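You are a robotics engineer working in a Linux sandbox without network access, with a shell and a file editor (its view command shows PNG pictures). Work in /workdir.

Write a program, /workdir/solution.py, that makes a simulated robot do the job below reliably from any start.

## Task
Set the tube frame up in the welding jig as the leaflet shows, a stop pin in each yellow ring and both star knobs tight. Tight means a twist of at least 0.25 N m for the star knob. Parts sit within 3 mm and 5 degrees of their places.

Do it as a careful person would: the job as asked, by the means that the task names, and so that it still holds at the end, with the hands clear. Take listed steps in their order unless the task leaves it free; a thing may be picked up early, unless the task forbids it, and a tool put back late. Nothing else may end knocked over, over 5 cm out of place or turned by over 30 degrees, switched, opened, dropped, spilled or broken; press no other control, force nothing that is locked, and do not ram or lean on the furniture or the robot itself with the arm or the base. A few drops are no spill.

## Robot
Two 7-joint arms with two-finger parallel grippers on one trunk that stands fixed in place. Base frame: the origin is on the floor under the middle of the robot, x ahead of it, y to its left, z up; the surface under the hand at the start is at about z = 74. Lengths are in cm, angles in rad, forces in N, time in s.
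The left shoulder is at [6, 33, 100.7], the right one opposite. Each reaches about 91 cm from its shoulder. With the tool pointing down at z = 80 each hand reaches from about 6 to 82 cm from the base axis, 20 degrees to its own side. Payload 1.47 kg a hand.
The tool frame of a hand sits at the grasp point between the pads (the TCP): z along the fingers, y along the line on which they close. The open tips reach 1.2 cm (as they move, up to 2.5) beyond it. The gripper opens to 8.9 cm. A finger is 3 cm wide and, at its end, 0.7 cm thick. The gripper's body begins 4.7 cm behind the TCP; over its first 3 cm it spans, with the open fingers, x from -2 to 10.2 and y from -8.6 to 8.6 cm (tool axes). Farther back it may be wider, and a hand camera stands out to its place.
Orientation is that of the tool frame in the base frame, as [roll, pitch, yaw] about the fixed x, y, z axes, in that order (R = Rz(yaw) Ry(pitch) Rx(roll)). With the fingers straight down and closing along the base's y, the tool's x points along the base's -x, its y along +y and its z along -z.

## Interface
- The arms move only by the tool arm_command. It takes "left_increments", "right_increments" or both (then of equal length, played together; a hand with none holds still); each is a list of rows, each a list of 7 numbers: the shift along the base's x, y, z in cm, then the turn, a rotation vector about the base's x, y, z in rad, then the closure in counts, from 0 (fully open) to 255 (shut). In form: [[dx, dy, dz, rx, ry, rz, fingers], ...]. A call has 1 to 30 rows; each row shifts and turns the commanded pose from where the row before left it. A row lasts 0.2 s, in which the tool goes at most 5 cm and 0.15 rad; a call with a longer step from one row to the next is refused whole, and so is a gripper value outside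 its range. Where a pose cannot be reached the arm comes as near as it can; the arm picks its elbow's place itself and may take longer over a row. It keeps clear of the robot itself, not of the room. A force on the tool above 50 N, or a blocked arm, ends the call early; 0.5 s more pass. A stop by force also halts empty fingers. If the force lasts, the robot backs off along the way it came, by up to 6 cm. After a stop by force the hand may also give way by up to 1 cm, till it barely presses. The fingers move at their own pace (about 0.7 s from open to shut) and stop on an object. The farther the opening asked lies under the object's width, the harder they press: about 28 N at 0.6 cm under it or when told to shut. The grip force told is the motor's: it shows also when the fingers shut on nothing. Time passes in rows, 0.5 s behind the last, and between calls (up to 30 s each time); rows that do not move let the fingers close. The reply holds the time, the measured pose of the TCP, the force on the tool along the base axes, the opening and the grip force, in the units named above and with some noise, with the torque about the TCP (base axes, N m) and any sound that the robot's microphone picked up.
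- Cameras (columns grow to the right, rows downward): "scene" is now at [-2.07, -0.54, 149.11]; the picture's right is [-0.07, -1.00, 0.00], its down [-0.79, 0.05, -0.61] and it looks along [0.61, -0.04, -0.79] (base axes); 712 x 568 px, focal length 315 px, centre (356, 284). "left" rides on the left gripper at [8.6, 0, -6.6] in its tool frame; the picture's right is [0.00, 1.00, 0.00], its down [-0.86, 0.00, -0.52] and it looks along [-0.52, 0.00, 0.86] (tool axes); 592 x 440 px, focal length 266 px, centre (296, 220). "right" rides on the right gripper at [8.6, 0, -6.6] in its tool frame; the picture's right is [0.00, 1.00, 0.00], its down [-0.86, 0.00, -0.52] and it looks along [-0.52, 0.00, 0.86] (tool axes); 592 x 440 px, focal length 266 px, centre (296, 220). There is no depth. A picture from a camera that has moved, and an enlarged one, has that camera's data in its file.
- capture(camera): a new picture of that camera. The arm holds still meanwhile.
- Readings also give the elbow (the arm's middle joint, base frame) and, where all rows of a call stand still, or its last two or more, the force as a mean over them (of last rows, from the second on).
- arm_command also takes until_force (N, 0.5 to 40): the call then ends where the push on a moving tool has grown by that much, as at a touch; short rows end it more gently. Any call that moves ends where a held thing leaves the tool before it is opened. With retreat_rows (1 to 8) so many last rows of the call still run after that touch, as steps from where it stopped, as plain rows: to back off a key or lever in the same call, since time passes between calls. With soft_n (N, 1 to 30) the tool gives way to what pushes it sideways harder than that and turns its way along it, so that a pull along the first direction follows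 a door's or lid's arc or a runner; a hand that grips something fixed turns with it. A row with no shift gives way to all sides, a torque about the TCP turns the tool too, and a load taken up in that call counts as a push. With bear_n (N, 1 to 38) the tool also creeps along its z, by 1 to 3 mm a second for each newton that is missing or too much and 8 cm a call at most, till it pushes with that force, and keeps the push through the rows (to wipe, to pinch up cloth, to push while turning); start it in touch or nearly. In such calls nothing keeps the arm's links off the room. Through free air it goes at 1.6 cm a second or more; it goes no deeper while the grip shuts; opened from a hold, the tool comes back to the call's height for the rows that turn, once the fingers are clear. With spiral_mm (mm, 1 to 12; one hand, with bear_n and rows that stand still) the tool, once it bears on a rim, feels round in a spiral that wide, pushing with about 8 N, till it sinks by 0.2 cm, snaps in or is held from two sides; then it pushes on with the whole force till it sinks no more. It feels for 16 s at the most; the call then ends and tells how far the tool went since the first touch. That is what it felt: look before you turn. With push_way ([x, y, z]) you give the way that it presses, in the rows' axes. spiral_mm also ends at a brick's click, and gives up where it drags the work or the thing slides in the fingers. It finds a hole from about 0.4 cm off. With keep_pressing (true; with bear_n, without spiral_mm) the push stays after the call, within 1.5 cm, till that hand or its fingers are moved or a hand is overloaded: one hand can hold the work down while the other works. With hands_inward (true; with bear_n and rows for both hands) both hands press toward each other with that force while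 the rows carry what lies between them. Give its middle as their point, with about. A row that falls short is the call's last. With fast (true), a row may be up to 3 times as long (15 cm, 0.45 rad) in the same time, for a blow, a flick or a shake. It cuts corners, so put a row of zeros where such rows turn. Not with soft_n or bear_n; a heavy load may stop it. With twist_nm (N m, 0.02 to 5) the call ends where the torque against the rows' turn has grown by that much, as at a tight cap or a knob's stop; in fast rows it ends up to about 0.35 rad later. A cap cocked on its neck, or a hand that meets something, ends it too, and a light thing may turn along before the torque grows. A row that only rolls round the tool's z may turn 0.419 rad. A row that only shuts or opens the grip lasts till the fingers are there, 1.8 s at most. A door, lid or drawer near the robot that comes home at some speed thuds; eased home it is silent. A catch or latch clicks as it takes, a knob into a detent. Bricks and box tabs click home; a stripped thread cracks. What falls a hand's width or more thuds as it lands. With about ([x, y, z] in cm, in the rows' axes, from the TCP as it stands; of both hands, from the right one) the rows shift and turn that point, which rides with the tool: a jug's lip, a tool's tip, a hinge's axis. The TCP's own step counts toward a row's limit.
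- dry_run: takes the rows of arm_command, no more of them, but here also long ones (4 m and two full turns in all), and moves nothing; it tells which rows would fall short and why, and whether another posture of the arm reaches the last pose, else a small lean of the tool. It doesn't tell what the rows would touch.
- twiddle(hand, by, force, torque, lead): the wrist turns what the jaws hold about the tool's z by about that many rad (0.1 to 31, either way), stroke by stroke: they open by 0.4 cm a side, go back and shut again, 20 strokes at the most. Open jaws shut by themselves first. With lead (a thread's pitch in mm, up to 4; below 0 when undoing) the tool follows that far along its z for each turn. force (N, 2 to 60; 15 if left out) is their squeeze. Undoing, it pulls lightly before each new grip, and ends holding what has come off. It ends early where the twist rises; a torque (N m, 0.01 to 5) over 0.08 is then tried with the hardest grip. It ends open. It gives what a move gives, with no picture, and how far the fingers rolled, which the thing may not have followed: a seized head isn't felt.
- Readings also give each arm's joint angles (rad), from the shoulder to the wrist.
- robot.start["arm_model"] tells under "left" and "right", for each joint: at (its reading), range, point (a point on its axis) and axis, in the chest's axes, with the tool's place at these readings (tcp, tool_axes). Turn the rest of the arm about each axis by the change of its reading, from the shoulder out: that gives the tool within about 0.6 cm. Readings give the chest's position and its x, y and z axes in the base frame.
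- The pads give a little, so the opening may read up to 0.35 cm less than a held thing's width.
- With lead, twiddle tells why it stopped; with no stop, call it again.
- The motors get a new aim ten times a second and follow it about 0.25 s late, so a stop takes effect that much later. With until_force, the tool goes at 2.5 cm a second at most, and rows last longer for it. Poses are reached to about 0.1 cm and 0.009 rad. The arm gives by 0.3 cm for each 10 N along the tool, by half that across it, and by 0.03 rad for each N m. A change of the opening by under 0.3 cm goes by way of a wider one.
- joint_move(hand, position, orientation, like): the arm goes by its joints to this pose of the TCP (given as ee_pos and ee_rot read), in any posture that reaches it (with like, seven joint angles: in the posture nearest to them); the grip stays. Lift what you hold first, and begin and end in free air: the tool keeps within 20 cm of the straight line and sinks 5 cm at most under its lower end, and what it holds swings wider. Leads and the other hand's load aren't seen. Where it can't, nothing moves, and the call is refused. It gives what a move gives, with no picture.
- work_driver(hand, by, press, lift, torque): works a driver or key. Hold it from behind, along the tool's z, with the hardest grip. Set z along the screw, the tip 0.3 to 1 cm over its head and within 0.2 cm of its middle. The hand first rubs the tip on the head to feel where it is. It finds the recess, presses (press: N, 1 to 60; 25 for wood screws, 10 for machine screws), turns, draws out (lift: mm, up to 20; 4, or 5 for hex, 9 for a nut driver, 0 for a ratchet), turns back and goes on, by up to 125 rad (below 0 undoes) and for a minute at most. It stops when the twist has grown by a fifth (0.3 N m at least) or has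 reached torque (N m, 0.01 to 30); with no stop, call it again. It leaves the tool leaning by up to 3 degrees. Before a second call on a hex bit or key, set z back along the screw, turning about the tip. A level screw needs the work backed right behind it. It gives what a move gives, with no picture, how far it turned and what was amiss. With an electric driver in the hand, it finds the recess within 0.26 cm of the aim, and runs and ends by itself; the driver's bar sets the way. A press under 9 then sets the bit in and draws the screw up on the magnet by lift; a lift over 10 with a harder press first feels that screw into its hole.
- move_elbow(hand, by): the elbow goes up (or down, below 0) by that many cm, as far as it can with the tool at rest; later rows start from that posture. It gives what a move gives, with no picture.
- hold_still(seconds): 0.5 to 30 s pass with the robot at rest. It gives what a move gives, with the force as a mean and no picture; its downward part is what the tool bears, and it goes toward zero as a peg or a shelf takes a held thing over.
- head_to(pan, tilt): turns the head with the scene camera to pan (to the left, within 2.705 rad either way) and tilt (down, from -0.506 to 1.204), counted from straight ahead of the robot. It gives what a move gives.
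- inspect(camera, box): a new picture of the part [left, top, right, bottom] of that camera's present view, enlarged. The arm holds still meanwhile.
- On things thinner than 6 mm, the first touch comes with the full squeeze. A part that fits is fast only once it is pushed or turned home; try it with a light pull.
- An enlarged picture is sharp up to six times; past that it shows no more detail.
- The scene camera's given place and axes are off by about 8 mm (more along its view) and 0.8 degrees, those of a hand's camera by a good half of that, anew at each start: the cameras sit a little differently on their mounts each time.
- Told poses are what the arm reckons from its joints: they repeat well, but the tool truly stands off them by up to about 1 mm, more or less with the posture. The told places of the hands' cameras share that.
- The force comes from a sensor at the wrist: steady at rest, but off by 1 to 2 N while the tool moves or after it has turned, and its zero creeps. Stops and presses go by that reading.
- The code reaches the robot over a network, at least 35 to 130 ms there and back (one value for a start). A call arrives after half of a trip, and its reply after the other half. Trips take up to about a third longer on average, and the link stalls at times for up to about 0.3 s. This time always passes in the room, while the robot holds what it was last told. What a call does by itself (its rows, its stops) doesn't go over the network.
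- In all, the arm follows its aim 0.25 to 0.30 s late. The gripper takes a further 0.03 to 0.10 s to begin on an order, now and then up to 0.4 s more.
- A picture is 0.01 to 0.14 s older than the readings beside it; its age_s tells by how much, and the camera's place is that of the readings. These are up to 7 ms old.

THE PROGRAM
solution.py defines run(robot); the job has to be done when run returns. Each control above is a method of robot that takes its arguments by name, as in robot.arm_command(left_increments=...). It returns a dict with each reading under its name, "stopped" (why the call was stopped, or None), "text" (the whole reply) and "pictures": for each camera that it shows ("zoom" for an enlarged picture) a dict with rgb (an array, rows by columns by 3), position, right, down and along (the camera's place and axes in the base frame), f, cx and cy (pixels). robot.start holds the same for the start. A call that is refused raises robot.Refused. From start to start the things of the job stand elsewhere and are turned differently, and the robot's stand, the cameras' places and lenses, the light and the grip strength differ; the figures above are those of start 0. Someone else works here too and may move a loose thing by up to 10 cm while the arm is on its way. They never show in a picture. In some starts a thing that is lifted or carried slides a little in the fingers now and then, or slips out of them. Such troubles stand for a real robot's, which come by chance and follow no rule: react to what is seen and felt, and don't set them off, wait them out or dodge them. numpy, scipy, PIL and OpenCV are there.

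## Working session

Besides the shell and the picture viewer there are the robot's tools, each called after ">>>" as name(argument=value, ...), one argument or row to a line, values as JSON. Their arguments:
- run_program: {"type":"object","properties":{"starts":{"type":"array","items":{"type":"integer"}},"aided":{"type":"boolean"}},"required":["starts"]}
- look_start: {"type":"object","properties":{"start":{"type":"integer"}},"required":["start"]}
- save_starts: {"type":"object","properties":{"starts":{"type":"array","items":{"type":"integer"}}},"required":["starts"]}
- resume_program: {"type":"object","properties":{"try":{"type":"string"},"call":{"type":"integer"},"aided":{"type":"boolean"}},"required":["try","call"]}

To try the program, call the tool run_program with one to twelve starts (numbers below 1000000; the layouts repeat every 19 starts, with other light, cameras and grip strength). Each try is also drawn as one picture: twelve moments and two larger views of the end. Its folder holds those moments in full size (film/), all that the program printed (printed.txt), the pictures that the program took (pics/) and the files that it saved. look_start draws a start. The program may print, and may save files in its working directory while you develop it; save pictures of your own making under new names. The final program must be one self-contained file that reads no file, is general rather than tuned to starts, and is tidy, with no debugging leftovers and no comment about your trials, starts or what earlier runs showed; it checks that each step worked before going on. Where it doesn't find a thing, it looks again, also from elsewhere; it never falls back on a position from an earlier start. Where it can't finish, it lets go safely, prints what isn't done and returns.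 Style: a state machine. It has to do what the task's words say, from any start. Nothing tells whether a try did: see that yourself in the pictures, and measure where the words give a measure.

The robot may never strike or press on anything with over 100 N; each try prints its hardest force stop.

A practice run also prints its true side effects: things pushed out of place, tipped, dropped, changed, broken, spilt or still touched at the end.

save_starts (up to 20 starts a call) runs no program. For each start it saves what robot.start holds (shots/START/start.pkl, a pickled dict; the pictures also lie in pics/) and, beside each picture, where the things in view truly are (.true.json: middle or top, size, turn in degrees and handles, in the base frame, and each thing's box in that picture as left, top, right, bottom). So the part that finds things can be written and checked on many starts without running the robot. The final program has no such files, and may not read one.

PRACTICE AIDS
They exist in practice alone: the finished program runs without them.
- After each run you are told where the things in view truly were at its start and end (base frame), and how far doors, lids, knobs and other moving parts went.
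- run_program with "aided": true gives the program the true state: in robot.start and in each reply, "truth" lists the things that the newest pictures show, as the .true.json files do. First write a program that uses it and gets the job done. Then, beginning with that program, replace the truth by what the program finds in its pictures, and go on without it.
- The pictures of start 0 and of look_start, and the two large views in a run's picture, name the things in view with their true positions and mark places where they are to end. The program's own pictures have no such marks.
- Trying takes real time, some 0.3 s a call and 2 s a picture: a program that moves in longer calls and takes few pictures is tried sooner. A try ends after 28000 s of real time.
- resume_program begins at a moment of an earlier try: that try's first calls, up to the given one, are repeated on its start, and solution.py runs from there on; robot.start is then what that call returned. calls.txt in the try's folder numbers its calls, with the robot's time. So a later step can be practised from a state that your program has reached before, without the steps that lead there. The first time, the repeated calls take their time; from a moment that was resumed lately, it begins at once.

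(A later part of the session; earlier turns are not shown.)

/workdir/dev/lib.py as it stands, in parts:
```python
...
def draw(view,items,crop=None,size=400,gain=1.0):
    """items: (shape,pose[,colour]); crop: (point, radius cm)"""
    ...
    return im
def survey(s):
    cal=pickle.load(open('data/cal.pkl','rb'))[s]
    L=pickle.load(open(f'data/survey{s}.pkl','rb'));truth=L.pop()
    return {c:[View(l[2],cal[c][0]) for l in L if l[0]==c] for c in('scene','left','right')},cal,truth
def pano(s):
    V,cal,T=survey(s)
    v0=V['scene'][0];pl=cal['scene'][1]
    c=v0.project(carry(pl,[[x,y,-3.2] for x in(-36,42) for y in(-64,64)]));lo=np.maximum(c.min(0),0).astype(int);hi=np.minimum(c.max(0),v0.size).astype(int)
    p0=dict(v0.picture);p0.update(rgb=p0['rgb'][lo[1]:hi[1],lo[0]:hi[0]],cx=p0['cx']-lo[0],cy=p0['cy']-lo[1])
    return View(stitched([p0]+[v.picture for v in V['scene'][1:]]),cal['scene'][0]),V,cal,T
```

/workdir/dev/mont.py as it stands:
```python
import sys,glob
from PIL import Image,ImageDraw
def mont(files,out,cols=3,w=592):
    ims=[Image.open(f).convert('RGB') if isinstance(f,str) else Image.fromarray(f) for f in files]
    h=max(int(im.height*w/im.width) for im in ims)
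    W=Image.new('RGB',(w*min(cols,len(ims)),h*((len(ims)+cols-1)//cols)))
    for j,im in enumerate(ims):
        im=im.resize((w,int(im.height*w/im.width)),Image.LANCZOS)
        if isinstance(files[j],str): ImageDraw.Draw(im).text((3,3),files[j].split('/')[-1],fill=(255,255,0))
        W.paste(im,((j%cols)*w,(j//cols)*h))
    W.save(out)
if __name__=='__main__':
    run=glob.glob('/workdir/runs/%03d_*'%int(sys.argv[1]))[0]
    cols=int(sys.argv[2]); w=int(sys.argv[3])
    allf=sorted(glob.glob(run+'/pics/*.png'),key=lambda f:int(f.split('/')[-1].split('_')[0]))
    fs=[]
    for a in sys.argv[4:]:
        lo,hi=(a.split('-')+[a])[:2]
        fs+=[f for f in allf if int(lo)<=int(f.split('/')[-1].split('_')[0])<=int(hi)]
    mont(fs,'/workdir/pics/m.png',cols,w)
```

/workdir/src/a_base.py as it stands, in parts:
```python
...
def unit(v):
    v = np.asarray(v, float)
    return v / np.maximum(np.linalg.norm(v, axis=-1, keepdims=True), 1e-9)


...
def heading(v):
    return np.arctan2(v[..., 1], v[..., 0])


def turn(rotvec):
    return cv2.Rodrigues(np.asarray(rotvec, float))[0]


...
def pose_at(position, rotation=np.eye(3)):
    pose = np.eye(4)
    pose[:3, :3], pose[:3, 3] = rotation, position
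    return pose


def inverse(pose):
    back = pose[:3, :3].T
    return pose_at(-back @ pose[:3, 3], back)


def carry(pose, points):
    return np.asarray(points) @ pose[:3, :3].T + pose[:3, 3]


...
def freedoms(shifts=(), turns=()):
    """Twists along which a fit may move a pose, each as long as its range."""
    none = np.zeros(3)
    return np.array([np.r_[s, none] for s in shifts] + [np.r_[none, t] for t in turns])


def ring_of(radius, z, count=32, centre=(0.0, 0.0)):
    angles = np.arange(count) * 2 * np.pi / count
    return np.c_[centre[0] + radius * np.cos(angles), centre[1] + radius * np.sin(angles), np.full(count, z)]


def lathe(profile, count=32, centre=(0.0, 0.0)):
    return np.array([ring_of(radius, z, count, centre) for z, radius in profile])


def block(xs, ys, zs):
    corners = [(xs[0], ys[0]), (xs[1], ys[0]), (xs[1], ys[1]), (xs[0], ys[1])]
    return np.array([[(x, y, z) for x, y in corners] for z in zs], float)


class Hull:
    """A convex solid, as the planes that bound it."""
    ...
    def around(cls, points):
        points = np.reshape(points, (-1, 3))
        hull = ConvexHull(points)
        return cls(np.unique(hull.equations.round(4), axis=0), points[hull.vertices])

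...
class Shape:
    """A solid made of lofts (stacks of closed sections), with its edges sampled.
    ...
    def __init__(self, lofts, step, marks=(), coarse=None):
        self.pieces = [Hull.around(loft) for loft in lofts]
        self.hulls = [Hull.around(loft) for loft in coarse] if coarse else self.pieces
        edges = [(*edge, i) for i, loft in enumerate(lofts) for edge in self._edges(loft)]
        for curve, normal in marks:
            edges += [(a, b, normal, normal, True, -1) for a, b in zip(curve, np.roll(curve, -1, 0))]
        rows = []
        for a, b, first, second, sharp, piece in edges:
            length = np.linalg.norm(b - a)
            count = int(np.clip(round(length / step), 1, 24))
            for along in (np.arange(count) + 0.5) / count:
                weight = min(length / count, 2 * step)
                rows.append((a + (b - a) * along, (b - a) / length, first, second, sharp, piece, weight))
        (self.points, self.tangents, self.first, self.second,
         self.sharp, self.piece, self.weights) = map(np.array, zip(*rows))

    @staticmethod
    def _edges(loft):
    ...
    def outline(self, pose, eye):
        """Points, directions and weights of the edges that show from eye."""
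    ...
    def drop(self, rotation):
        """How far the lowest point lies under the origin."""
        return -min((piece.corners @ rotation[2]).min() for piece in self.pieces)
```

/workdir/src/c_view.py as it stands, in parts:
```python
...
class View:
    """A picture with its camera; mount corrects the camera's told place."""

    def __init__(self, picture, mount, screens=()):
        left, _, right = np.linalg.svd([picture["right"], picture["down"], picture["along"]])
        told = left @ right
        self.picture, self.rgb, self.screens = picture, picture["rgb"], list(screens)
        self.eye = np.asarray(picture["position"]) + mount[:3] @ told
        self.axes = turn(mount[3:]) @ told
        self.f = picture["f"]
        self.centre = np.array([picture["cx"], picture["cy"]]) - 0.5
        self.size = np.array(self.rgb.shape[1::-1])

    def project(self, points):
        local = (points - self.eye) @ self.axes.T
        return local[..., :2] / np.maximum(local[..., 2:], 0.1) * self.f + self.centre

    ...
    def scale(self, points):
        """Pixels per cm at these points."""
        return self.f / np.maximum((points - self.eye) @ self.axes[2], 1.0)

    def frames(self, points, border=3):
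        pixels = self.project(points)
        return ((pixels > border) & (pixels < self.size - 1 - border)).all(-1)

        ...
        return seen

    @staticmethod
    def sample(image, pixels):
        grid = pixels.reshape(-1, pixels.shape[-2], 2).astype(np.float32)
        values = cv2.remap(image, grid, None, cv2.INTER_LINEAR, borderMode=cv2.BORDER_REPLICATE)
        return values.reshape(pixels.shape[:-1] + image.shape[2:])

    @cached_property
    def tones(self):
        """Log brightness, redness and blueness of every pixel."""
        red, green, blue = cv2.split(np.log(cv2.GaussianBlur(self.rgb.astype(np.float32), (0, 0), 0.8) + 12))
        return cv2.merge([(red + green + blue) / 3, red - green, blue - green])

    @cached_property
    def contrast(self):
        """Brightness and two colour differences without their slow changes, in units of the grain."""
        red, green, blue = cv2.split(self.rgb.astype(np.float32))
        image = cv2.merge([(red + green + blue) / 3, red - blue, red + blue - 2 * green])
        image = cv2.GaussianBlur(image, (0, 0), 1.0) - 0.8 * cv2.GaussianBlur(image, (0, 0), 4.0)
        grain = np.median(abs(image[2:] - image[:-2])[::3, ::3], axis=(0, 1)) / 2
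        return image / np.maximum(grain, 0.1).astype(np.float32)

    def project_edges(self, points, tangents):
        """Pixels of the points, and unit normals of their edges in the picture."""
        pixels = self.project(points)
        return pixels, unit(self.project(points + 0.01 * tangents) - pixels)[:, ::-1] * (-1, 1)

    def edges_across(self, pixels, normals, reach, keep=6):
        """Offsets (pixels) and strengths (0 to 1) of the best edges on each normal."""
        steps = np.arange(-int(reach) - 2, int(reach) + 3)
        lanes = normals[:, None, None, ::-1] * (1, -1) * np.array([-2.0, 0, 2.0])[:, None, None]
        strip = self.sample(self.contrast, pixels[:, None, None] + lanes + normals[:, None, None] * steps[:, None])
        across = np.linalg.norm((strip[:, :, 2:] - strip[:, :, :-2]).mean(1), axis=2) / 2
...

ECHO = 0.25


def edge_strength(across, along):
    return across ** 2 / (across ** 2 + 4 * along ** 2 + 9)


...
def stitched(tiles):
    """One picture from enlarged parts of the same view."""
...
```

View /workdir/pics/m.png

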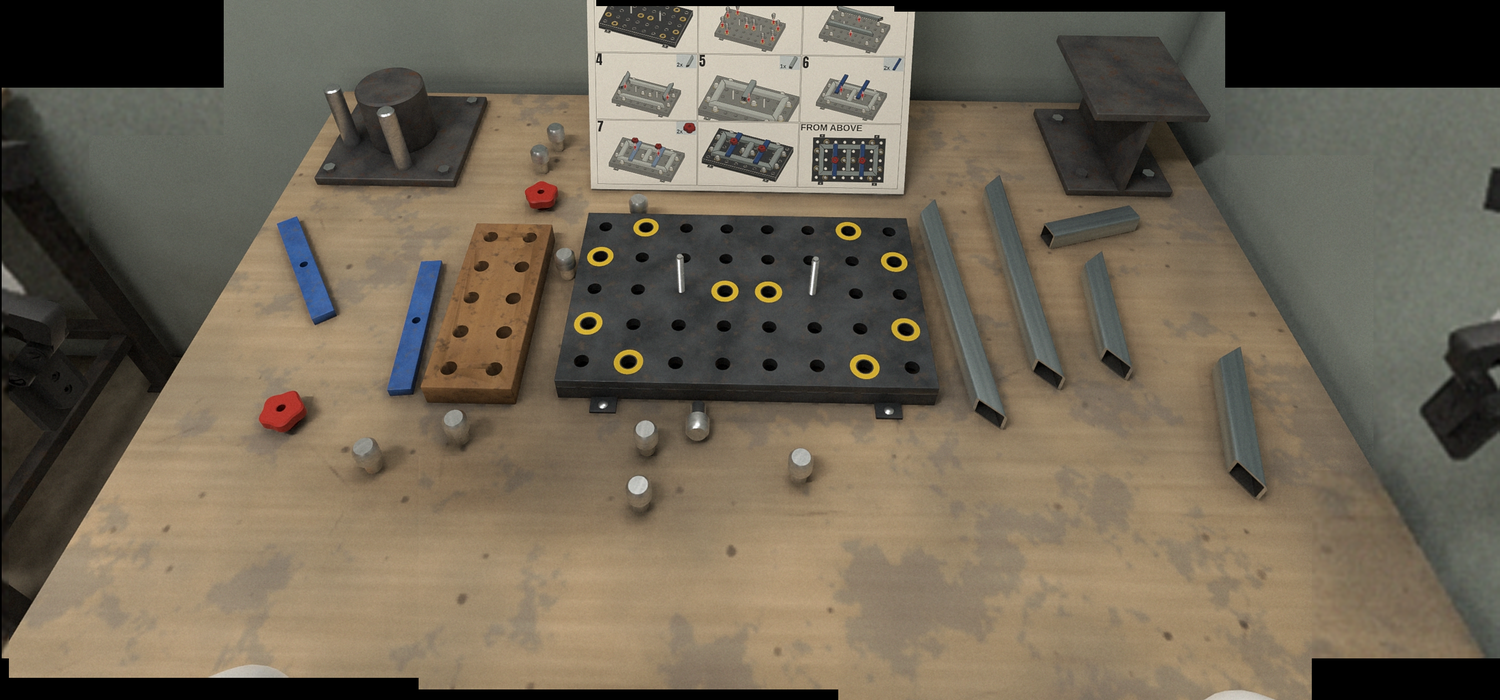

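```bash
cd /workdir && cat > dev/t.py <<'E'
from lib import *
# refine shape parameters against all surveys
def tube2(length,mitre,corner=.25,wall=.2,size=2.5):
    def loft(corner, steps,half):
        section = []
        for quarter, (sy, sz) in enumerate(((1, 1), (-1, 1), (-1, -1), (1, -1))):
            for angle in (quarter + np.linspace(0, 1, steps)) * np.pi / 2:
                section.append((sy * (half - corner) + corner * np.cos(angle), sz * (half - corner) + corner * np.sin(angle)))
        section = np.array(section)
        reach = length / 2 - mitre * (section[:, 0] + TUBE / 2)
        return np.array([np.c_[-reach, section], np.c_[reach, section]])
    m=loft(0,1,size/2-wall)
    return Shape([loft(corner,3,size/2)],.2,marks=[(m[0],unit([-1,mitre,0])),(m[1],unit([1,mitre,0]))])
def pin2(r=1.2,rt=.9,zt=1.3,z0=0.,rs=.78,rtip=.6,ztip=-1.85):
    return Shape([lathe([(z0,r),(zt,r),(2,rt)]),lathe([(-2.1,rtip),(ztip,rs),(z0,rs)])],.15)
def bar2(l=9.2,w=1.25,h=.6,r=.5): return Shape([block((-l,l),(-w,w),(-h,h))],.2,marks=[(ring_of(r,h,16),Z)])
cases={'short':[],'long':[],'stop':[],'clamp':[]}
for s in (0,3,5,9,12,16):
    V,cal,T=survey(s)
    for t in T:
        if t['tilt']: continue
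        k=t['name'].split()[0]
        P=pose_at(np.array(t['centre'])+[0,0,{'long':.05,'short':.05,'stop':.1,'clamp':0}[k]+.05],turn(Z*np.radians(t['yaw']+90*(k=='clamp'))))
        if k=='stop':
            vs=[v for v in V['left'][5:] if v.frames(P[None,:3,3],60).all() and v.scale(P[:3,3])>11][:1]
        else: vs=sorted(V['scene'][1:],key=lambda v:-v.frames(carry(P,np.linspace(-.5,.5,9)[:,None]*X*max(t['size']))).mean())[:2 if k=='long' else 1]
        if vs: cases[k].append((P,vs))
def sc(k,sh):
    mv=freedoms([.4*X,.4*Y],[] if k=='stop' else [.02*Z]);return np.mean([fit(sh,P,vs,mv).support for P,vs in cases[k][:25]])
def sweep(k,f,**kw):
    for n,vals in kw.items(): print(k,n,*['%g:%.3f'%(v,sc(k,f(**{n:v}))) for v in vals],flush=True)
sweep('short',lambda length=17.4,**k:tube2(length,1,**k),length=(17.2,17.3,17.4,17.5),corner=(.1,.25,.35,.45),wall=(.1,.15,.2,.25,.3))
sweep('long',lambda length=32.4,**k:tube2(length,1,**k),length=(32.2,32.3,32.4,32.5),corner=(.1,.25,.35,.45))
sweep('stop',pin2,r=(1.15,1.2,1.25),rt=(.85,.9,.95),zt=(1.,1.2,1.3,1.4,1.5,1.6),z0=(-.1,0,.1,.2),rs=(.73,.78,.83),rtip=(.5,.6,.7),ztip=(-1.9,-1.8,-1.7,-1.6))
sweep('clamp',bar2,l=(9.15,9.2,9.25),w=(1.2,1.25,1.3),h=(.5,.55,.6,.65),r=(.42,.46,.5,.55))
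E
python3 dev/t.py
```

```text
short length 17.2:0.658 17.3:0.685 17.4:0.673 17.5:0.628
short corner 0.1:0.566 0.25:0.673 0.35:0.709 0.45:0.656
short wall 0.1:0.620 0.15:0.639 0.2:0.673 0.25:0.656 0.3:0.626
long length 32.2:0.684 32.3:0.706 32.4:0.693 32.5:0.652
long corner 0.1:0.535 0.25:0.693 0.35:0.718 0.45:0.629
stop r 1.15:0.506 1.2:0.508 1.25:0.458
stop rt 0.85:0.420 0.9:0.508 0.95:0.454
stop zt 1:0.514 1.2:0.513 1.3:0.508 1.4:0.503 1.5:0.494 1.6:0.478
stop z0 -0.1:0.497 0:0.508 0.1:0.511 0.2:0.499
stop rs 0.73:0.512 0.78:0.508 0.83:0.496
stop rtip 0.5:0.508 0.6:0.508 0.7:0.501
stop ztip -1.9:0.505 -1.8:0.510 -1.7:0.509 -1.6:0.506
clamp l 9.15:0.716 9.2:0.695 9.25:0.657
clamp w 1.2:0.709 1.25:0.695 1.3:0.550
clamp h 0.5:0.756 0.55:0.773 0.6:0.695 0.65:0.620
clamp r 0.42:0.701 0.46:0.709 0.5:0.695 0.55:0.668
```

```bash
cd /workdir && cat > src/b_shapes.py <<'E'

# --------------------------------------------------------------------------
# The things of the job.  Places are in the frame of the jig plate: origin in
# the middle of its top, x across it away from the robot, y along it.
# --------------------------------------------------------------------------

TABLE = -3.25
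TABLE_X, TABLE_Y = (-40.0, 41.5), (-62.5, 62.5)
RING_RADIUS = 1.57
STUD_HEIGHT = 5.6
RACK_HEIGHT = 2.9
TUBE = 2.5
BAR = 1.2
RINGS = np.array([(10, -12.5, 0), (10, 12.5, 0), (5, -17.5, 0), (5, 17.5, 0), (0, -2.5, 0),
                  (0, 2.5, 0), (-5, -17.5, 0), (-5, 17.5, 0), (-10, -12.5, 0), (-10, 12.5, 0)])
STUDS = [(0, -7.5), (0, 7.5)]
HOLES = [(x, y) for x in range(-10, 11, 5) for y in np.arange(-17.5, 18, 5) if (x, y) not in STUDS]
RACK_HOLES = [(4.8 * i, y) for i in range(-2, 3) for y in (-2.4, 2.4)]
SEAT = -0.1  # the plate's face, under the raised rings


def tube_shape(length, mitre):
    """A square tube along x; a mitred one has its long side toward -y."""
    def loft(half, corner, steps):
        section = np.array([(sy * (half - corner) + corner * np.cos(angle), sz * (half - corner) + corner * np.sin(angle))
                            for quarter, (sy, sz) in enumerate(((1, 1), (-1, 1), (-1, -1), (1, -1)))
                            for angle in (quarter + np.linspace(0, 1, steps)) * np.pi / 2])
        reach = length / 2 - mitre * (section[:, 0] + TUBE / 2)
        return np.array([np.c_[-reach, section], np.c_[reach, section]])
    mouths = zip(loft(TUBE / 2 - 0.2, 0, 1), unit([(-1, mitre, 0), (1, mitre, 0)]))
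    return Shape([loft(TUBE / 2, 0.33, 3)], 0.2, mouths, coarse=[loft(TUBE / 2, 0, 1)])


def knob_shape():
    """Five lobes, the first toward x, over a round hub; the origin is in the head."""
    def star(z, inset, count=60):
        angles = np.arange(count) * 2 * np.pi / count
        return ring_of(2.03 + 0.17 * np.cos(5 * angles) - inset, z, count)
    head = np.array([star(-0.6, 0.15), star(-0.45, 0), star(0.45, 0), star(0.6, 0.15)])
    hub = [(-1.75, 1.0), (-0.6, 1.0)]
    return Shape([head, lathe(hub)], 0.2, [(ring_of(0.52, 0.6, 16), Z), (ring_of(0.52, -1.75, 16), -Z)],
                 coarse=[np.array([star(-0.6, 0, 20), star(0.6, 0, 20)]), lathe(hub, 8)])


def pin_shape():
    head = [(0.0, 1.18), (1.15, 1.18), (1.95, 0.9)]
    shank = [(-2.15, 0.57), (-1.85, 0.76), (0.0, 0.76)]
    return Shape([lathe(head), lathe(shank)], 0.15, coarse=[lathe(head, 12), lathe([(-2.15, 0.78), (0, 0.78)], 8)])


def bar_shape():
    return Shape([block((-9.17, 9.17), (-1.22, 1.22), (-BAR / 2, BAR / 2))], 0.2,
                 [(ring_of(0.46, side * BAR / 2, 16), side * Z) for side in (1, -1)])


PLATE = Shape([block((-12.5, 12.5), (-20, 20), (TABLE, SEAT))]
              + [lathe([(SEAT, 0.42), (STUD_HEIGHT, 0.42)], 8, stud) for stud in STUDS], 1.0)
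PLATE_FACE = Shape([], 0.3, [(ring_of(RING_RADIUS, 0, 24, ring), Z) for ring in RINGS]
                   + [(ring_of(0.82, SEAT, 12, hole), Z) for hole in HOLES if [*hole, 0] not in RINGS.tolist()])
RACK = Shape([block((-11.9, 11.9), (-4.7, 4.7), (0, RACK_HEIGHT))], 0.5,
             [(ring_of(0.82, RACK_HEIGHT, 10, hole), Z) for hole in RACK_HOLES])
E
cat > dev/t.py <<'E'
from lib import *
TABLE=-3.25
FIX=[block((19.8,38.8),(39.6,58.5),(TABLE,TABLE+1.3)),lathe([(TABLE,4.5),(TABLE+10,4.5)],16,(29.4,49.1)),lathe([(TABLE,1),(TABLE+10.7,1)],12,(22.6,47.1)),lathe([(TABLE,1),(TABLE+10.7,1)],12,(27.4,55.9)),
 block((20.7,39.1),(-57.4,-43.2),(TABLE,TABLE+14))]+[block((x-1.5,x+1.5),(y-1.4,y+1.4),(TABLE,TABLE+.4)) for x in(-14,14) for y in(-15,15)]
LE=Shape([np.array([block((0,19),(-21,21),(0,))[0],block((16.2,19),(-21,21),(25,))[0]])],1)
ims=[]
for s in(0,15):
    v,V,cal,T=pano(s);pl=cal['scene'][1]
    items=[(Shape([f],.5),pl) for f in FIX]+[(PLATE,pl),(PLATE_FACE,pl),(LE,pl@pose_at([19.5,-1,TABLE]))]
    m=fit(RACK,pl@pose_at([-1.7,29.1,TABLE]),[v],freedoms([2*X,2*Y],[.05*Z]));print(m.support);items.append((RACK,m.pose))
    im=v.rgb.copy()
    for sh,P in items:
        for q in v.project(sh.outline(P,v.eye)[0]): cv2.circle(im,(int(q[0]),int(q[1])),2,(0,255,0),-1)
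    c=v.project(pl[:3,3]).astype(int)
    ims.append(im[max(c[1]-560,0):c[1]+260,c[0]-900:c[0]+900])
    if s==0: ims.append(np.concatenate([draw(V['scene'][0],items)[60:500,60:652],draw(V['left'][4],items),draw(V['right'][8],items)],1))
mont([np.concatenate([cv2.resize(i,(1500,int(i.shape[0]*1500/i.shape[1])),interpolation=cv2.INTER_AREA) for i in ims])],'pics/m.png',1,1500)
E
python3 dev/t.py
```

```text
0.6451809583100747
0.668596816464311
```

View /workdir/pics/m.png

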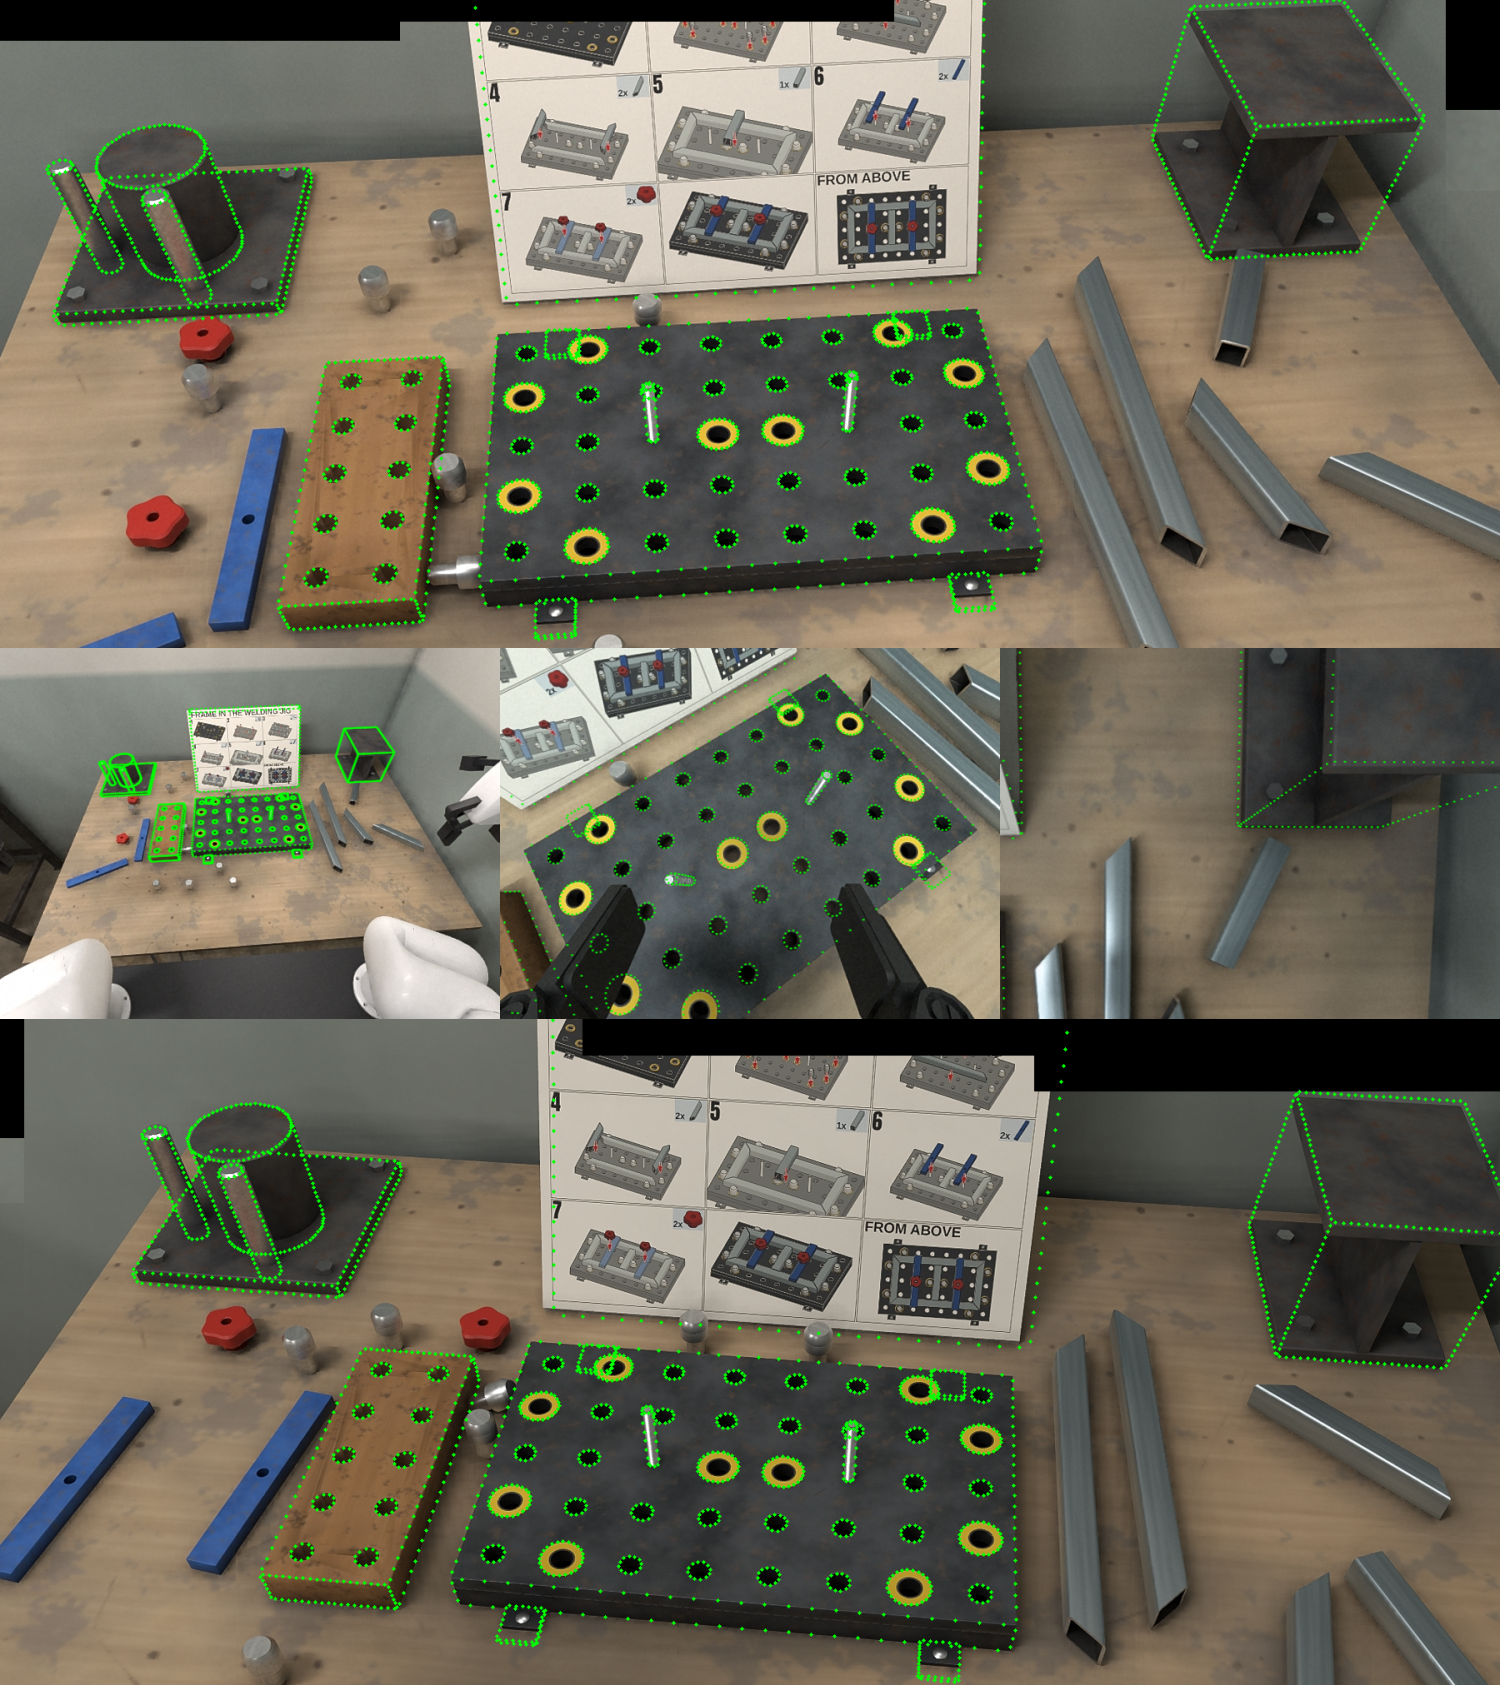

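```bash
cd /workdir && python3 - <<'E'
s=open('src/b_shapes.py').read()
s=s[:s.index('PLATE = Shape')]+'''@dataclass(frozen=True, eq=False)
class Kind:
    """How a thing looks and lies, and for a part also where it goes."""

    name: str
    shape: Shape
    colour: tuple      # lowest and highest tones, counted from the bench top's
    spine: np.ndarray  # that colour shows at these points, raised by rise
    rise: float
    rests: list        # how it may lie: rotation, and the yaw after which that repeats
    symmetries: tuple = (np.eye(3),)
    places: tuple = ()


def spine_along(axis, reach, middle=(0, 0, 0)):
    return middle + np.linspace(-reach, reach, 9)[:, None] * axis


def places(height, *spots):
    return tuple(pose_at((x, y, height), turn(Z * np.pi / 2 * quarters)) for x, y, quarters in spots)


def spins(axis, count):
    return tuple(turn(axis * 2 * np.pi * k / count) for k in range(count))


def products(first, second):
    return tuple(a @ b for a in first for b in second)


FLAT, ON_SIDE, ROUND, HALF = np.eye(3), turn(X * np.pi / 2), 2 * np.pi, np.pi
STEEL = ((-0.55, -0.32, 0.14), (1.0, -0.165, 0.34))
MITRED = [(FLAT, ROUND), (ON_SIDE, ROUND), (ON_SIDE.T, ROUND)]

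PIN = Kind("stop pin", pin_shape(), ((-0.42, -0.22, 0.04), (1.0, -0.02, 0.3)), np.array([(0, 0, 0.95)]), 1.0,
           [(FLAT, 0), (turn(Y * np.pi), 0)] + [(turn(Y * np.radians(lean)), ROUND) for lean in (90, 78, 55, 30)],
           spins(Z, 24), places(SEAT, *RINGS))
LONG = Kind("long tube", tube_shape(32.35, 1), STEEL, spine_along(X, 13), TUBE / 2, MITRED,
            spins(Y, 2), places(SEAT + TUBE / 2, (7.5, 0, 1), (-7.5, 0, -1)))
SHORT = Kind("short tube", tube_shape(17.35, 1), STEEL, spine_along(X, 6), TUBE / 2, MITRED,
             spins(Y, 2), places(SEAT + TUBE / 2, (0, 15, 2), (0, -15, 0)))
CROSS = Kind("cross tube", tube_shape(12.35, 0), STEEL, spine_along(X, 5), TUBE / 2, [(FLAT, HALF)],
             products(spins(X, 4), spins(Z, 2)), places(SEAT + TUBE / 2, (0, 0, 0)))
CLAMP = Kind("clamp bar", bar_shape(), ((-1.2, -1.0, 0.4), (0.6, -0.2, 1.2)), spine_along(X, 8, 0.8 * Y), BAR / 2,
             [(FLAT, HALF), (ON_SIDE, HALF)], products(spins(X, 2), spins(Z, 2)),
             places(SEAT + TUBE + BAR / 2, *((*stud, 0) for stud in STUDS)))
KNOB = Kind("star knob", knob_shape(), ((-1.5, 0.45, -0.3), (0.6, 3.0, 0.6)), ring_of(1.2, 0, 5), 0.4,
            [(FLAT, ROUND / 5), (turn(Y * np.pi), ROUND / 5), (turn(Y * 0.95) @ turn(Z * np.pi), ROUND)],
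            spins(Z, 5), places(SEAT + TUBE + BAR + 1.75, *((*stud, 0) for stud in STUDS)))
ORDER = (PIN, LONG, SHORT, CROSS, CLAMP, KNOB)

RACK = Kind("pin rack", Shape([block((-11.9, 11.9), (-4.7, 4.7), (-RACK_HEIGHT, 0))], 0.5,
                              [(ring_of(0.82, 0, 10, hole), Z) for hole in RACK_HOLES]),
            ((-0.6, 0.09, -0.35), (0.2, 0.3, -0.08)), spine_along(X, 10), 0.0, [(FLAT, HALF)])
LEAFLET = Kind("leaflet", Shape([np.r_[block((0, 19), (-20.7, 20.7), [0]), block((16.2, 19), (-20.7, 20.7), [25])]], 1.0),
               ((0.1, -0.16, 0.03), (1.2, -0.03, 0.3)), spine_along(Y, 19, (0.75, 0, 1.15)), 0.0, [(FLAT, ROUND)])

PLATE_FACE = Shape([], 0.3, [(ring_of(RING_RADIUS, 0, 24, ring), Z) for ring in RINGS]
                   + [(ring_of(0.82, SEAT, 12, hole), Z) for hole in HOLES if [*hole, 0] not in RINGS.tolist()])
JIG = ([block((-12.5, 12.5), (-20, 20), (TABLE, SEAT))]
       + [lathe([(SEAT, 0.42), (STUD_HEIGHT, 0.42)], 8, stud) for stud in STUDS]
       + [block((-14.9, 14.9), (y - 1.4, y + 1.4), (TABLE, TABLE + 0.4)) for y in (-15, 15)])
BENDER = [block((19.8, 38.8), (39.6, 58.5), (TABLE, TABLE + 1.3)), lathe([(TABLE, 4.6), (6.8, 4.6)], 12, (29.4, 49.1)),
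          *(lathe([(TABLE, 1.1), (7.5, 1.1)], 8, post) for post in ((22.6, 47.1), (27.4, 55.9)))]
ANVIL = [block((20.7, 39.1), (-57.4, -43.2), (TABLE, 10.8))]
WALLS = [block((TABLE_X[1] + 2, 70), (-90, 90), (TABLE, 120)), block((-60, 70), (-90, TABLE_Y[0] - 6), (TABLE, 120))]
BOLTED_DOWN = [Hull.around(loft) for loft in JIG + BENDER + ANVIL + WALLS]
'''
open('src/b_shapes.py','w').write(s)

s=open('src/c_view.py').read()
s=s.replace('''    def project_edges(self''','''    @cached_property
    def edge_maps(self):
        """Strength (0 to 255) of the edges at and beside each pixel, for each direction of the normal."""
        dx, dy = (cv2.Sobel(self.contrast, cv2.CV_32F, *order, scale=0.125) for order in ((1, 0), (0, 1)))
        xx, xy, yy = (np.einsum("ijk,ijk->ij", a, b) for a, b in ((dx, dx), (dx, dy), (dy, dy)))
        maps = []
        for cos, sin, _ in ring_of(1.0, 0, 2 * DIRECTIONS)[:DIRECTIONS].astype(np.float32):
            across = np.sqrt(abs(xx * cos * cos + xy * 2 * cos * sin + yy * sin * sin))
            along = 0.75 * np.sqrt(abs(xx + yy - across ** 2))
            across = np.maximum(across - ECHO * cv2.dilate(across, np.ones((9, 9), np.uint8)), 0)
            maps.append(cv2.dilate((255 * edge_strength(across, along)).astype(np.uint8), np.ones((3, 3), np.uint8)))
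        return np.array(maps)

    def lookup(self, image, points, *layer):
        column, row = np.moveaxis(np.clip(self.project(points) + 0.5, 0, self.size - 1).astype(int), -1, 0)
        return image[(*layer, row, column)]

    def project_edges(self''')
s=s.replace('ECHO = 0.25\n','ECHO = 0.25\nDIRECTIONS = 12\n')
open('src/c_view.py','w').write(s)
E
cat > src/e_find.py <<'E'


@dataclass(eq=False)
class Thing:
    kind: Kind
    pose: np.ndarray
    support: float = 0.0

    @property
    def solids(self):
        return self.kind.shape.solids(self.pose)


def solids_of(things):
    return BOLTED_DOWN + [hull for thing in things for hull in thing.solids]


class Terrain:
    """The height of whatever stands on the bench, as a map."""

    CELL = 0.125
    CORNER = np.array([-50.0, -80.0])
    SIZE = np.array([840, 1280])

    def __init__(self, solids):
        self.maps = {0: np.full(self.SIZE, TABLE, np.float32)}
        for hull in solids:
            low, high = self.cell(hull.low), self.cell(hull.high) + 1
            spots = np.moveaxis(np.mgrid[low[0]:high[0], low[1]:high[1]], 0, -1) * self.CELL + self.CORNER
            outline = np.zeros(high - low, np.uint8)
            corners = ((hull.corners[:, :2] - self.CORNER) / self.CELL - low)[:, ::-1]
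            cv2.fillConvexPoly(outline, cv2.convexHull(corners.round().astype(np.int32)), 1)
            roof = hull.planes[hull.planes[:, 2] > 0.05]
            top = np.minimum(((spots @ roof[:, :2].T + roof[:, 3]) / -roof[:, 2]).min(2), hull.high[2])
            patch = self.maps[0][low[0]:high[0], low[1]:high[1]]
            np.maximum(patch, np.where(outline, top, TABLE), out=patch)

    def cell(self, points):
        return np.clip((points[..., :2] - self.CORNER) / self.CELL + 0.5, 0, self.SIZE - 1).astype(int)

    def height(self, points, margin=0.0):
        """The greatest height within margin of each point."""
        cells = round(margin / self.CELL)
        if cells not in self.maps:
            known = max(k for k in self.maps if k < cells)
            disc = cv2.getStructuringElement(cv2.MORPH_ELLIPSE, (2 * (cells - known) + 1,) * 2)
            self.maps[cells] = cv2.dilate(self.maps[known], disc)
        return self.maps[cells][tuple(np.moveaxis(self.cell(points), -1, 0))]


def on_edges(view, shape, rotation, spots, count):
    """How well count points of the outline lie on edges, with the shape at each of the spots."""
    middle = spots.mean(0)
    points, tangents, weights = shape.outline(pose_at(middle, rotation), view.eye)
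    chosen = np.searchsorted(weights.cumsum(), (np.arange(count) + 0.5) / count * weights.sum())
    normals = view.project_edges(points[chosen], tangents[chosen])[1]
    layers = np.round(heading(normals) / np.pi * DIRECTIONS).astype(int) % DIRECTIONS
    return view.lookup(view.edge_maps, spots[:, None] + (points[chosen] - middle), layers).mean(1) / 255


def guesses(kind, view, coloured, terrain):
    """Resting poses with the kind's colour on top and edges round them, the best first."""
    floor = np.mgrid[TABLE_X[0]:TABLE_X[1]:0.25, TABLE_Y[0]:TABLE_Y[1]:0.25, 0:1].reshape(3, -1).T
    floor[:, 2] = terrain.height(floor)
    found = []
    for rest, period in kind.rests:
        spots = floor + Z * kind.shape.drop(rest)
        tops = spots + Z * (kind.rise + (kind.spine @ rest[2]).mean())
        spots = spots[view.frames(tops) & (view.lookup(cv2.dilate(coloured, np.ones((25, 25), np.uint8)), tops) > 0)]
        patches = (spots[:, :2] // 16) @ (1, 100)
        for patch in np.unique(patches):
            near = spots[patches == patch]
            for yaw in np.arange(0, period + 1e-6, 0.5 / kind.shape.radius):
                rotation, left = turn(Z * yaw) @ rest, near
                crown = kind.spine @ rotation.T + Z * kind.rise
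                left = left[view.lookup(coloured, left[:, None] + crown).mean(1) > 0.7]
                if len(left):
                    left = left[np.argsort(-on_edges(view, kind.shape, rotation, left, 20))[:60]]
                    scores = on_edges(view, kind.shape, rotation, left, 80)
                    found += [(score, spot, rotation) for score, spot in zip(scores, left) if score > 0.3]
    return found
E
python3 - <<'E'
s=open('/workdir/src/a_base.py').read()
s=s.replace('''self.sharp, self.piece, self.weights) = map(np.array, zip(*rows))
''','''self.sharp, self.piece, self.weights) = map(np.array, zip(*rows))
        self.radius = np.linalg.norm(self.points, axis=1).max()
''')
open('/workdir/src/a_base.py','w').write(s)
s=open('/workdir/src/c_view.py').read()
s=s.replace('''    """A picture with its camera; mount corrects the camera's told place."""

    def __init__(self, picture, mount, screens=()):''','''    """A picture with its camera, whose told place is corrected by mount and carried into frame."""

    def __init__(self, picture, mount=np.zeros(6), frame=np.eye(4), screens=()):''')
s=s.replace('''self.eye = np.asarray(picture["position"]) + mount[:3] @ told
        self.axes = turn(mount[3:]) @ told''','''self.eye = carry(frame, picture["position"] + mount[:3] @ told)
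        self.axes = turn(mount[3:]) @ told @ frame[:3, :3].T''')
open('/workdir/src/c_view.py','w').write(s)
s=open('/workdir/dev/lib.py').read()
s=s[:s.index('def survey(s)')]+'''def survey(s):
    cal=pickle.load(open('data/cal.pkl','rb'))[s]
    L=pickle.load(open(f'data/survey{s}.pkl','rb'));truth=L.pop()
    py=round((cal['scene'][1][1,3]+.47)/5)*5-.47
    for t in truth: t['p']=np.array(t['centre'])-[61.5,py,77.25]
    return {c:[View(l[2],cal[c][0],inverse(cal[c][1])) for l in L if l[0]==c] for c in('scene','left','right')},cal,truth
def pano(s):
    V,cal,T=survey(s)
    v0=V['scene'][0]
    c=v0.project(np.array([[x,y,-3.2] for x in(-40,42) for y in(-64,64)]));lo=np.maximum(c.min(0),0).astype(int);hi=np.minimum(c.max(0),v0.size).astype(int)
    p0=dict(v0.picture);p0.update(rgb=p0['rgb'][lo[1]:hi[1],lo[0]:hi[0]],cx=p0['cx']-lo[0],cy=p0['cy']-lo[1])
    return View(stitched([p0]+[v.picture for v in V['scene'][1:]]),cal['scene'][0],inverse(cal['scene'][1])),V,cal,T
'''
open('/workdir/dev/lib.py','w').write(s)
E
cat > dev/t.py <<'E'
from lib import *
v,V,cal,T=pano(10)
t0=time.time();v.edge_maps;v.tones;print('maps',time.time()-t0)
t0=time.time();ter=Terrain(BOLTED_DOWN);print('terrain',time.time()-t0)
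wood=np.median(v.lookup(v.tones,np.mgrid[-32:-16:.5,-55:55:.5,TABLE:TABLE+1].reshape(3,-1).T),0)
for k in (LEAFLET,RACK)+ORDER:
    col=cv2.inRange(v.tones,wood+k.colour[0],wood+k.colour[1])//255
    t0=time.time();g=guesses(k,v,col,ter);g.sort(key=lambda a:-a[0]);print(k.name,len(g),time.time()-t0)
    out=[]
    for sc,p,R in g:
        if all(np.linalg.norm(p-q)>2 for q in out): out.append(p);print('   %.2f'%sc,p,R[2],'%.2f'%min(np.linalg.norm((t['p']-p)[:2]) for t in T))
        if len(out)>(20 if k is PIN else 2):break
mont([np.repeat(v.edge_maps.max(0)[...,None],3,2)],'pics/m.png',1,1500)
E
python3 dev/t.py
```

```text
maps 1.1394541263580322
terrain 0.009550094604492188
leaflet 2168 9.360214710235596
   0.45 [18.5   1.   -3.25] [0. 0. 1.] 17.56
   0.42 [20.   -4.25 -3.25] [0. 0. 1.] 22.97
   0.41 [35.    1.25 -3.25] [0. 0. 1.] 26.35
pin rack 580 0.3137083053588867
   0.76 [-0.25 27.25 -0.35] [0. 0. 1.] 9.92
   0.61 [ 4.5  27.25 -0.35] [0. 0. 1.] 11.46
   0.61 [-5.   27.   -0.35] [0. 0. 1.] 5.41
stop pin 87710 13.645287036895752
   0.81 [-19.    -1.75  -1.3 ] [-0.  0. -1.] 0.02
   0.72 [11.75 36.25 -1.1 ] [0. 0. 1.] 0.09
   0.70 [-25.5   38.75  -1.1 ] [0. 0. 1.] 0.08
   0.69 [27.25 32.75 -1.1 ] [0. 0. 1.] 0.19
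   0.67 [-16.25  22.25  -1.1 ] [0. 0. 1.] 0.15
   0.67 [-22.     0.75  -1.1 ] [0. 0. 1.] 0.12
   0.67 [-25.   30.5  -1.1] [0. 0. 1.] 0.16
   0.65 [-8.75 30.   -1.1 ] [-0.5   0.    0.87] 1.56
   0.63 [14.75 18.25 -1.1 ] [0. 0. 1.] 0.09
   0.63 [30.5  10.   -1.55] [-0.82  0.    0.57] 17.70
   0.62 [29.5  33.25 -1.55] [-0.82  0.    0.57] 2.40
   0.62 [11.25 17.5   2.05] [0. 0. 1.] 3.61
   0.61 [24.5  16.75 -1.55] [-0.82  0.    0.57] 9.80
   0.61 [20.   -8.   -2.07] [-1.  0.  0.] 19.68
   0.60 [35.5 -5.  -1.1] [-0.5   0.    0.87] 31.07
   0.60 [ 31.5  -10.75  -2.1 ] [-0.98  0.    0.21] 25.87
   0.60 [25.75  0.5  -1.55] [-0.82  0.    0.57] 20.79
   0.59 [ 21.   -17.75  -2.07] [-1.  0.  0.] 13.25
   0.59 [ 39.   -17.5   -1.55] [-0.82  0.    0.57] 30.11
   0.59 [32.5   9.25 -2.1 ] [-0.98  0.    0.21] 19.82
   0.58 [24.   13.25 -2.1 ] [-0.98  0.    0.21] 10.43
long tube 5586 15.930965423583984
   0.81 [  4.75 -32.75  -2.  ] [0. 0. 1.] 0.17
   0.69 [ 10.   -24.75  -2.  ] [0. 0. 1.] 0.22
   0.58 [  2.   -32.75  -2.  ] [ 0. -1.  0.] 2.60
short tube 13211 9.281384468078613
   0.84 [ -7.25 -45.5   -2.  ] [0. 0. 1.] 0.06
   0.82 [-29.75 -19.25  -2.  ] [0. 0. 1.] 0.15
   0.72 [ -2.75 -32.75  -2.  ] [0. 0. 1.] 7.35
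cross tube 1814 1.1302380561828613
   0.88 [  6.25 -40.5   -2.  ] [0. 0. 1.] 7.85
   0.56 [-30. -19.  -2.] [0. 0. 1.] 0.25
   0.55 [ -7.5  -43.25  -2.  ] [0. 0. 1.] 2.30
clamp bar 2194 0.5849878787994385
   0.86 [-14.25  51.    -2.65] [0. 0. 1.] 0.14
   0.85 [-4.75 38.25 -2.65] [0. 0. 1.] 0.17
   0.69 [-16.    50.    -2.65] [0. 0. 1.] 1.91
star knob 1979 0.3525872230529785
   0.92 [13.   50.25 -1.5 ] [0. 0. 1.] 14.14
   0.84 [17.75 30.5  -1.5 ] [0. 0. 1.] 8.29
   0.44 [14.5  51.25 -2.65] [-0.  0. -1.] 15.34
```

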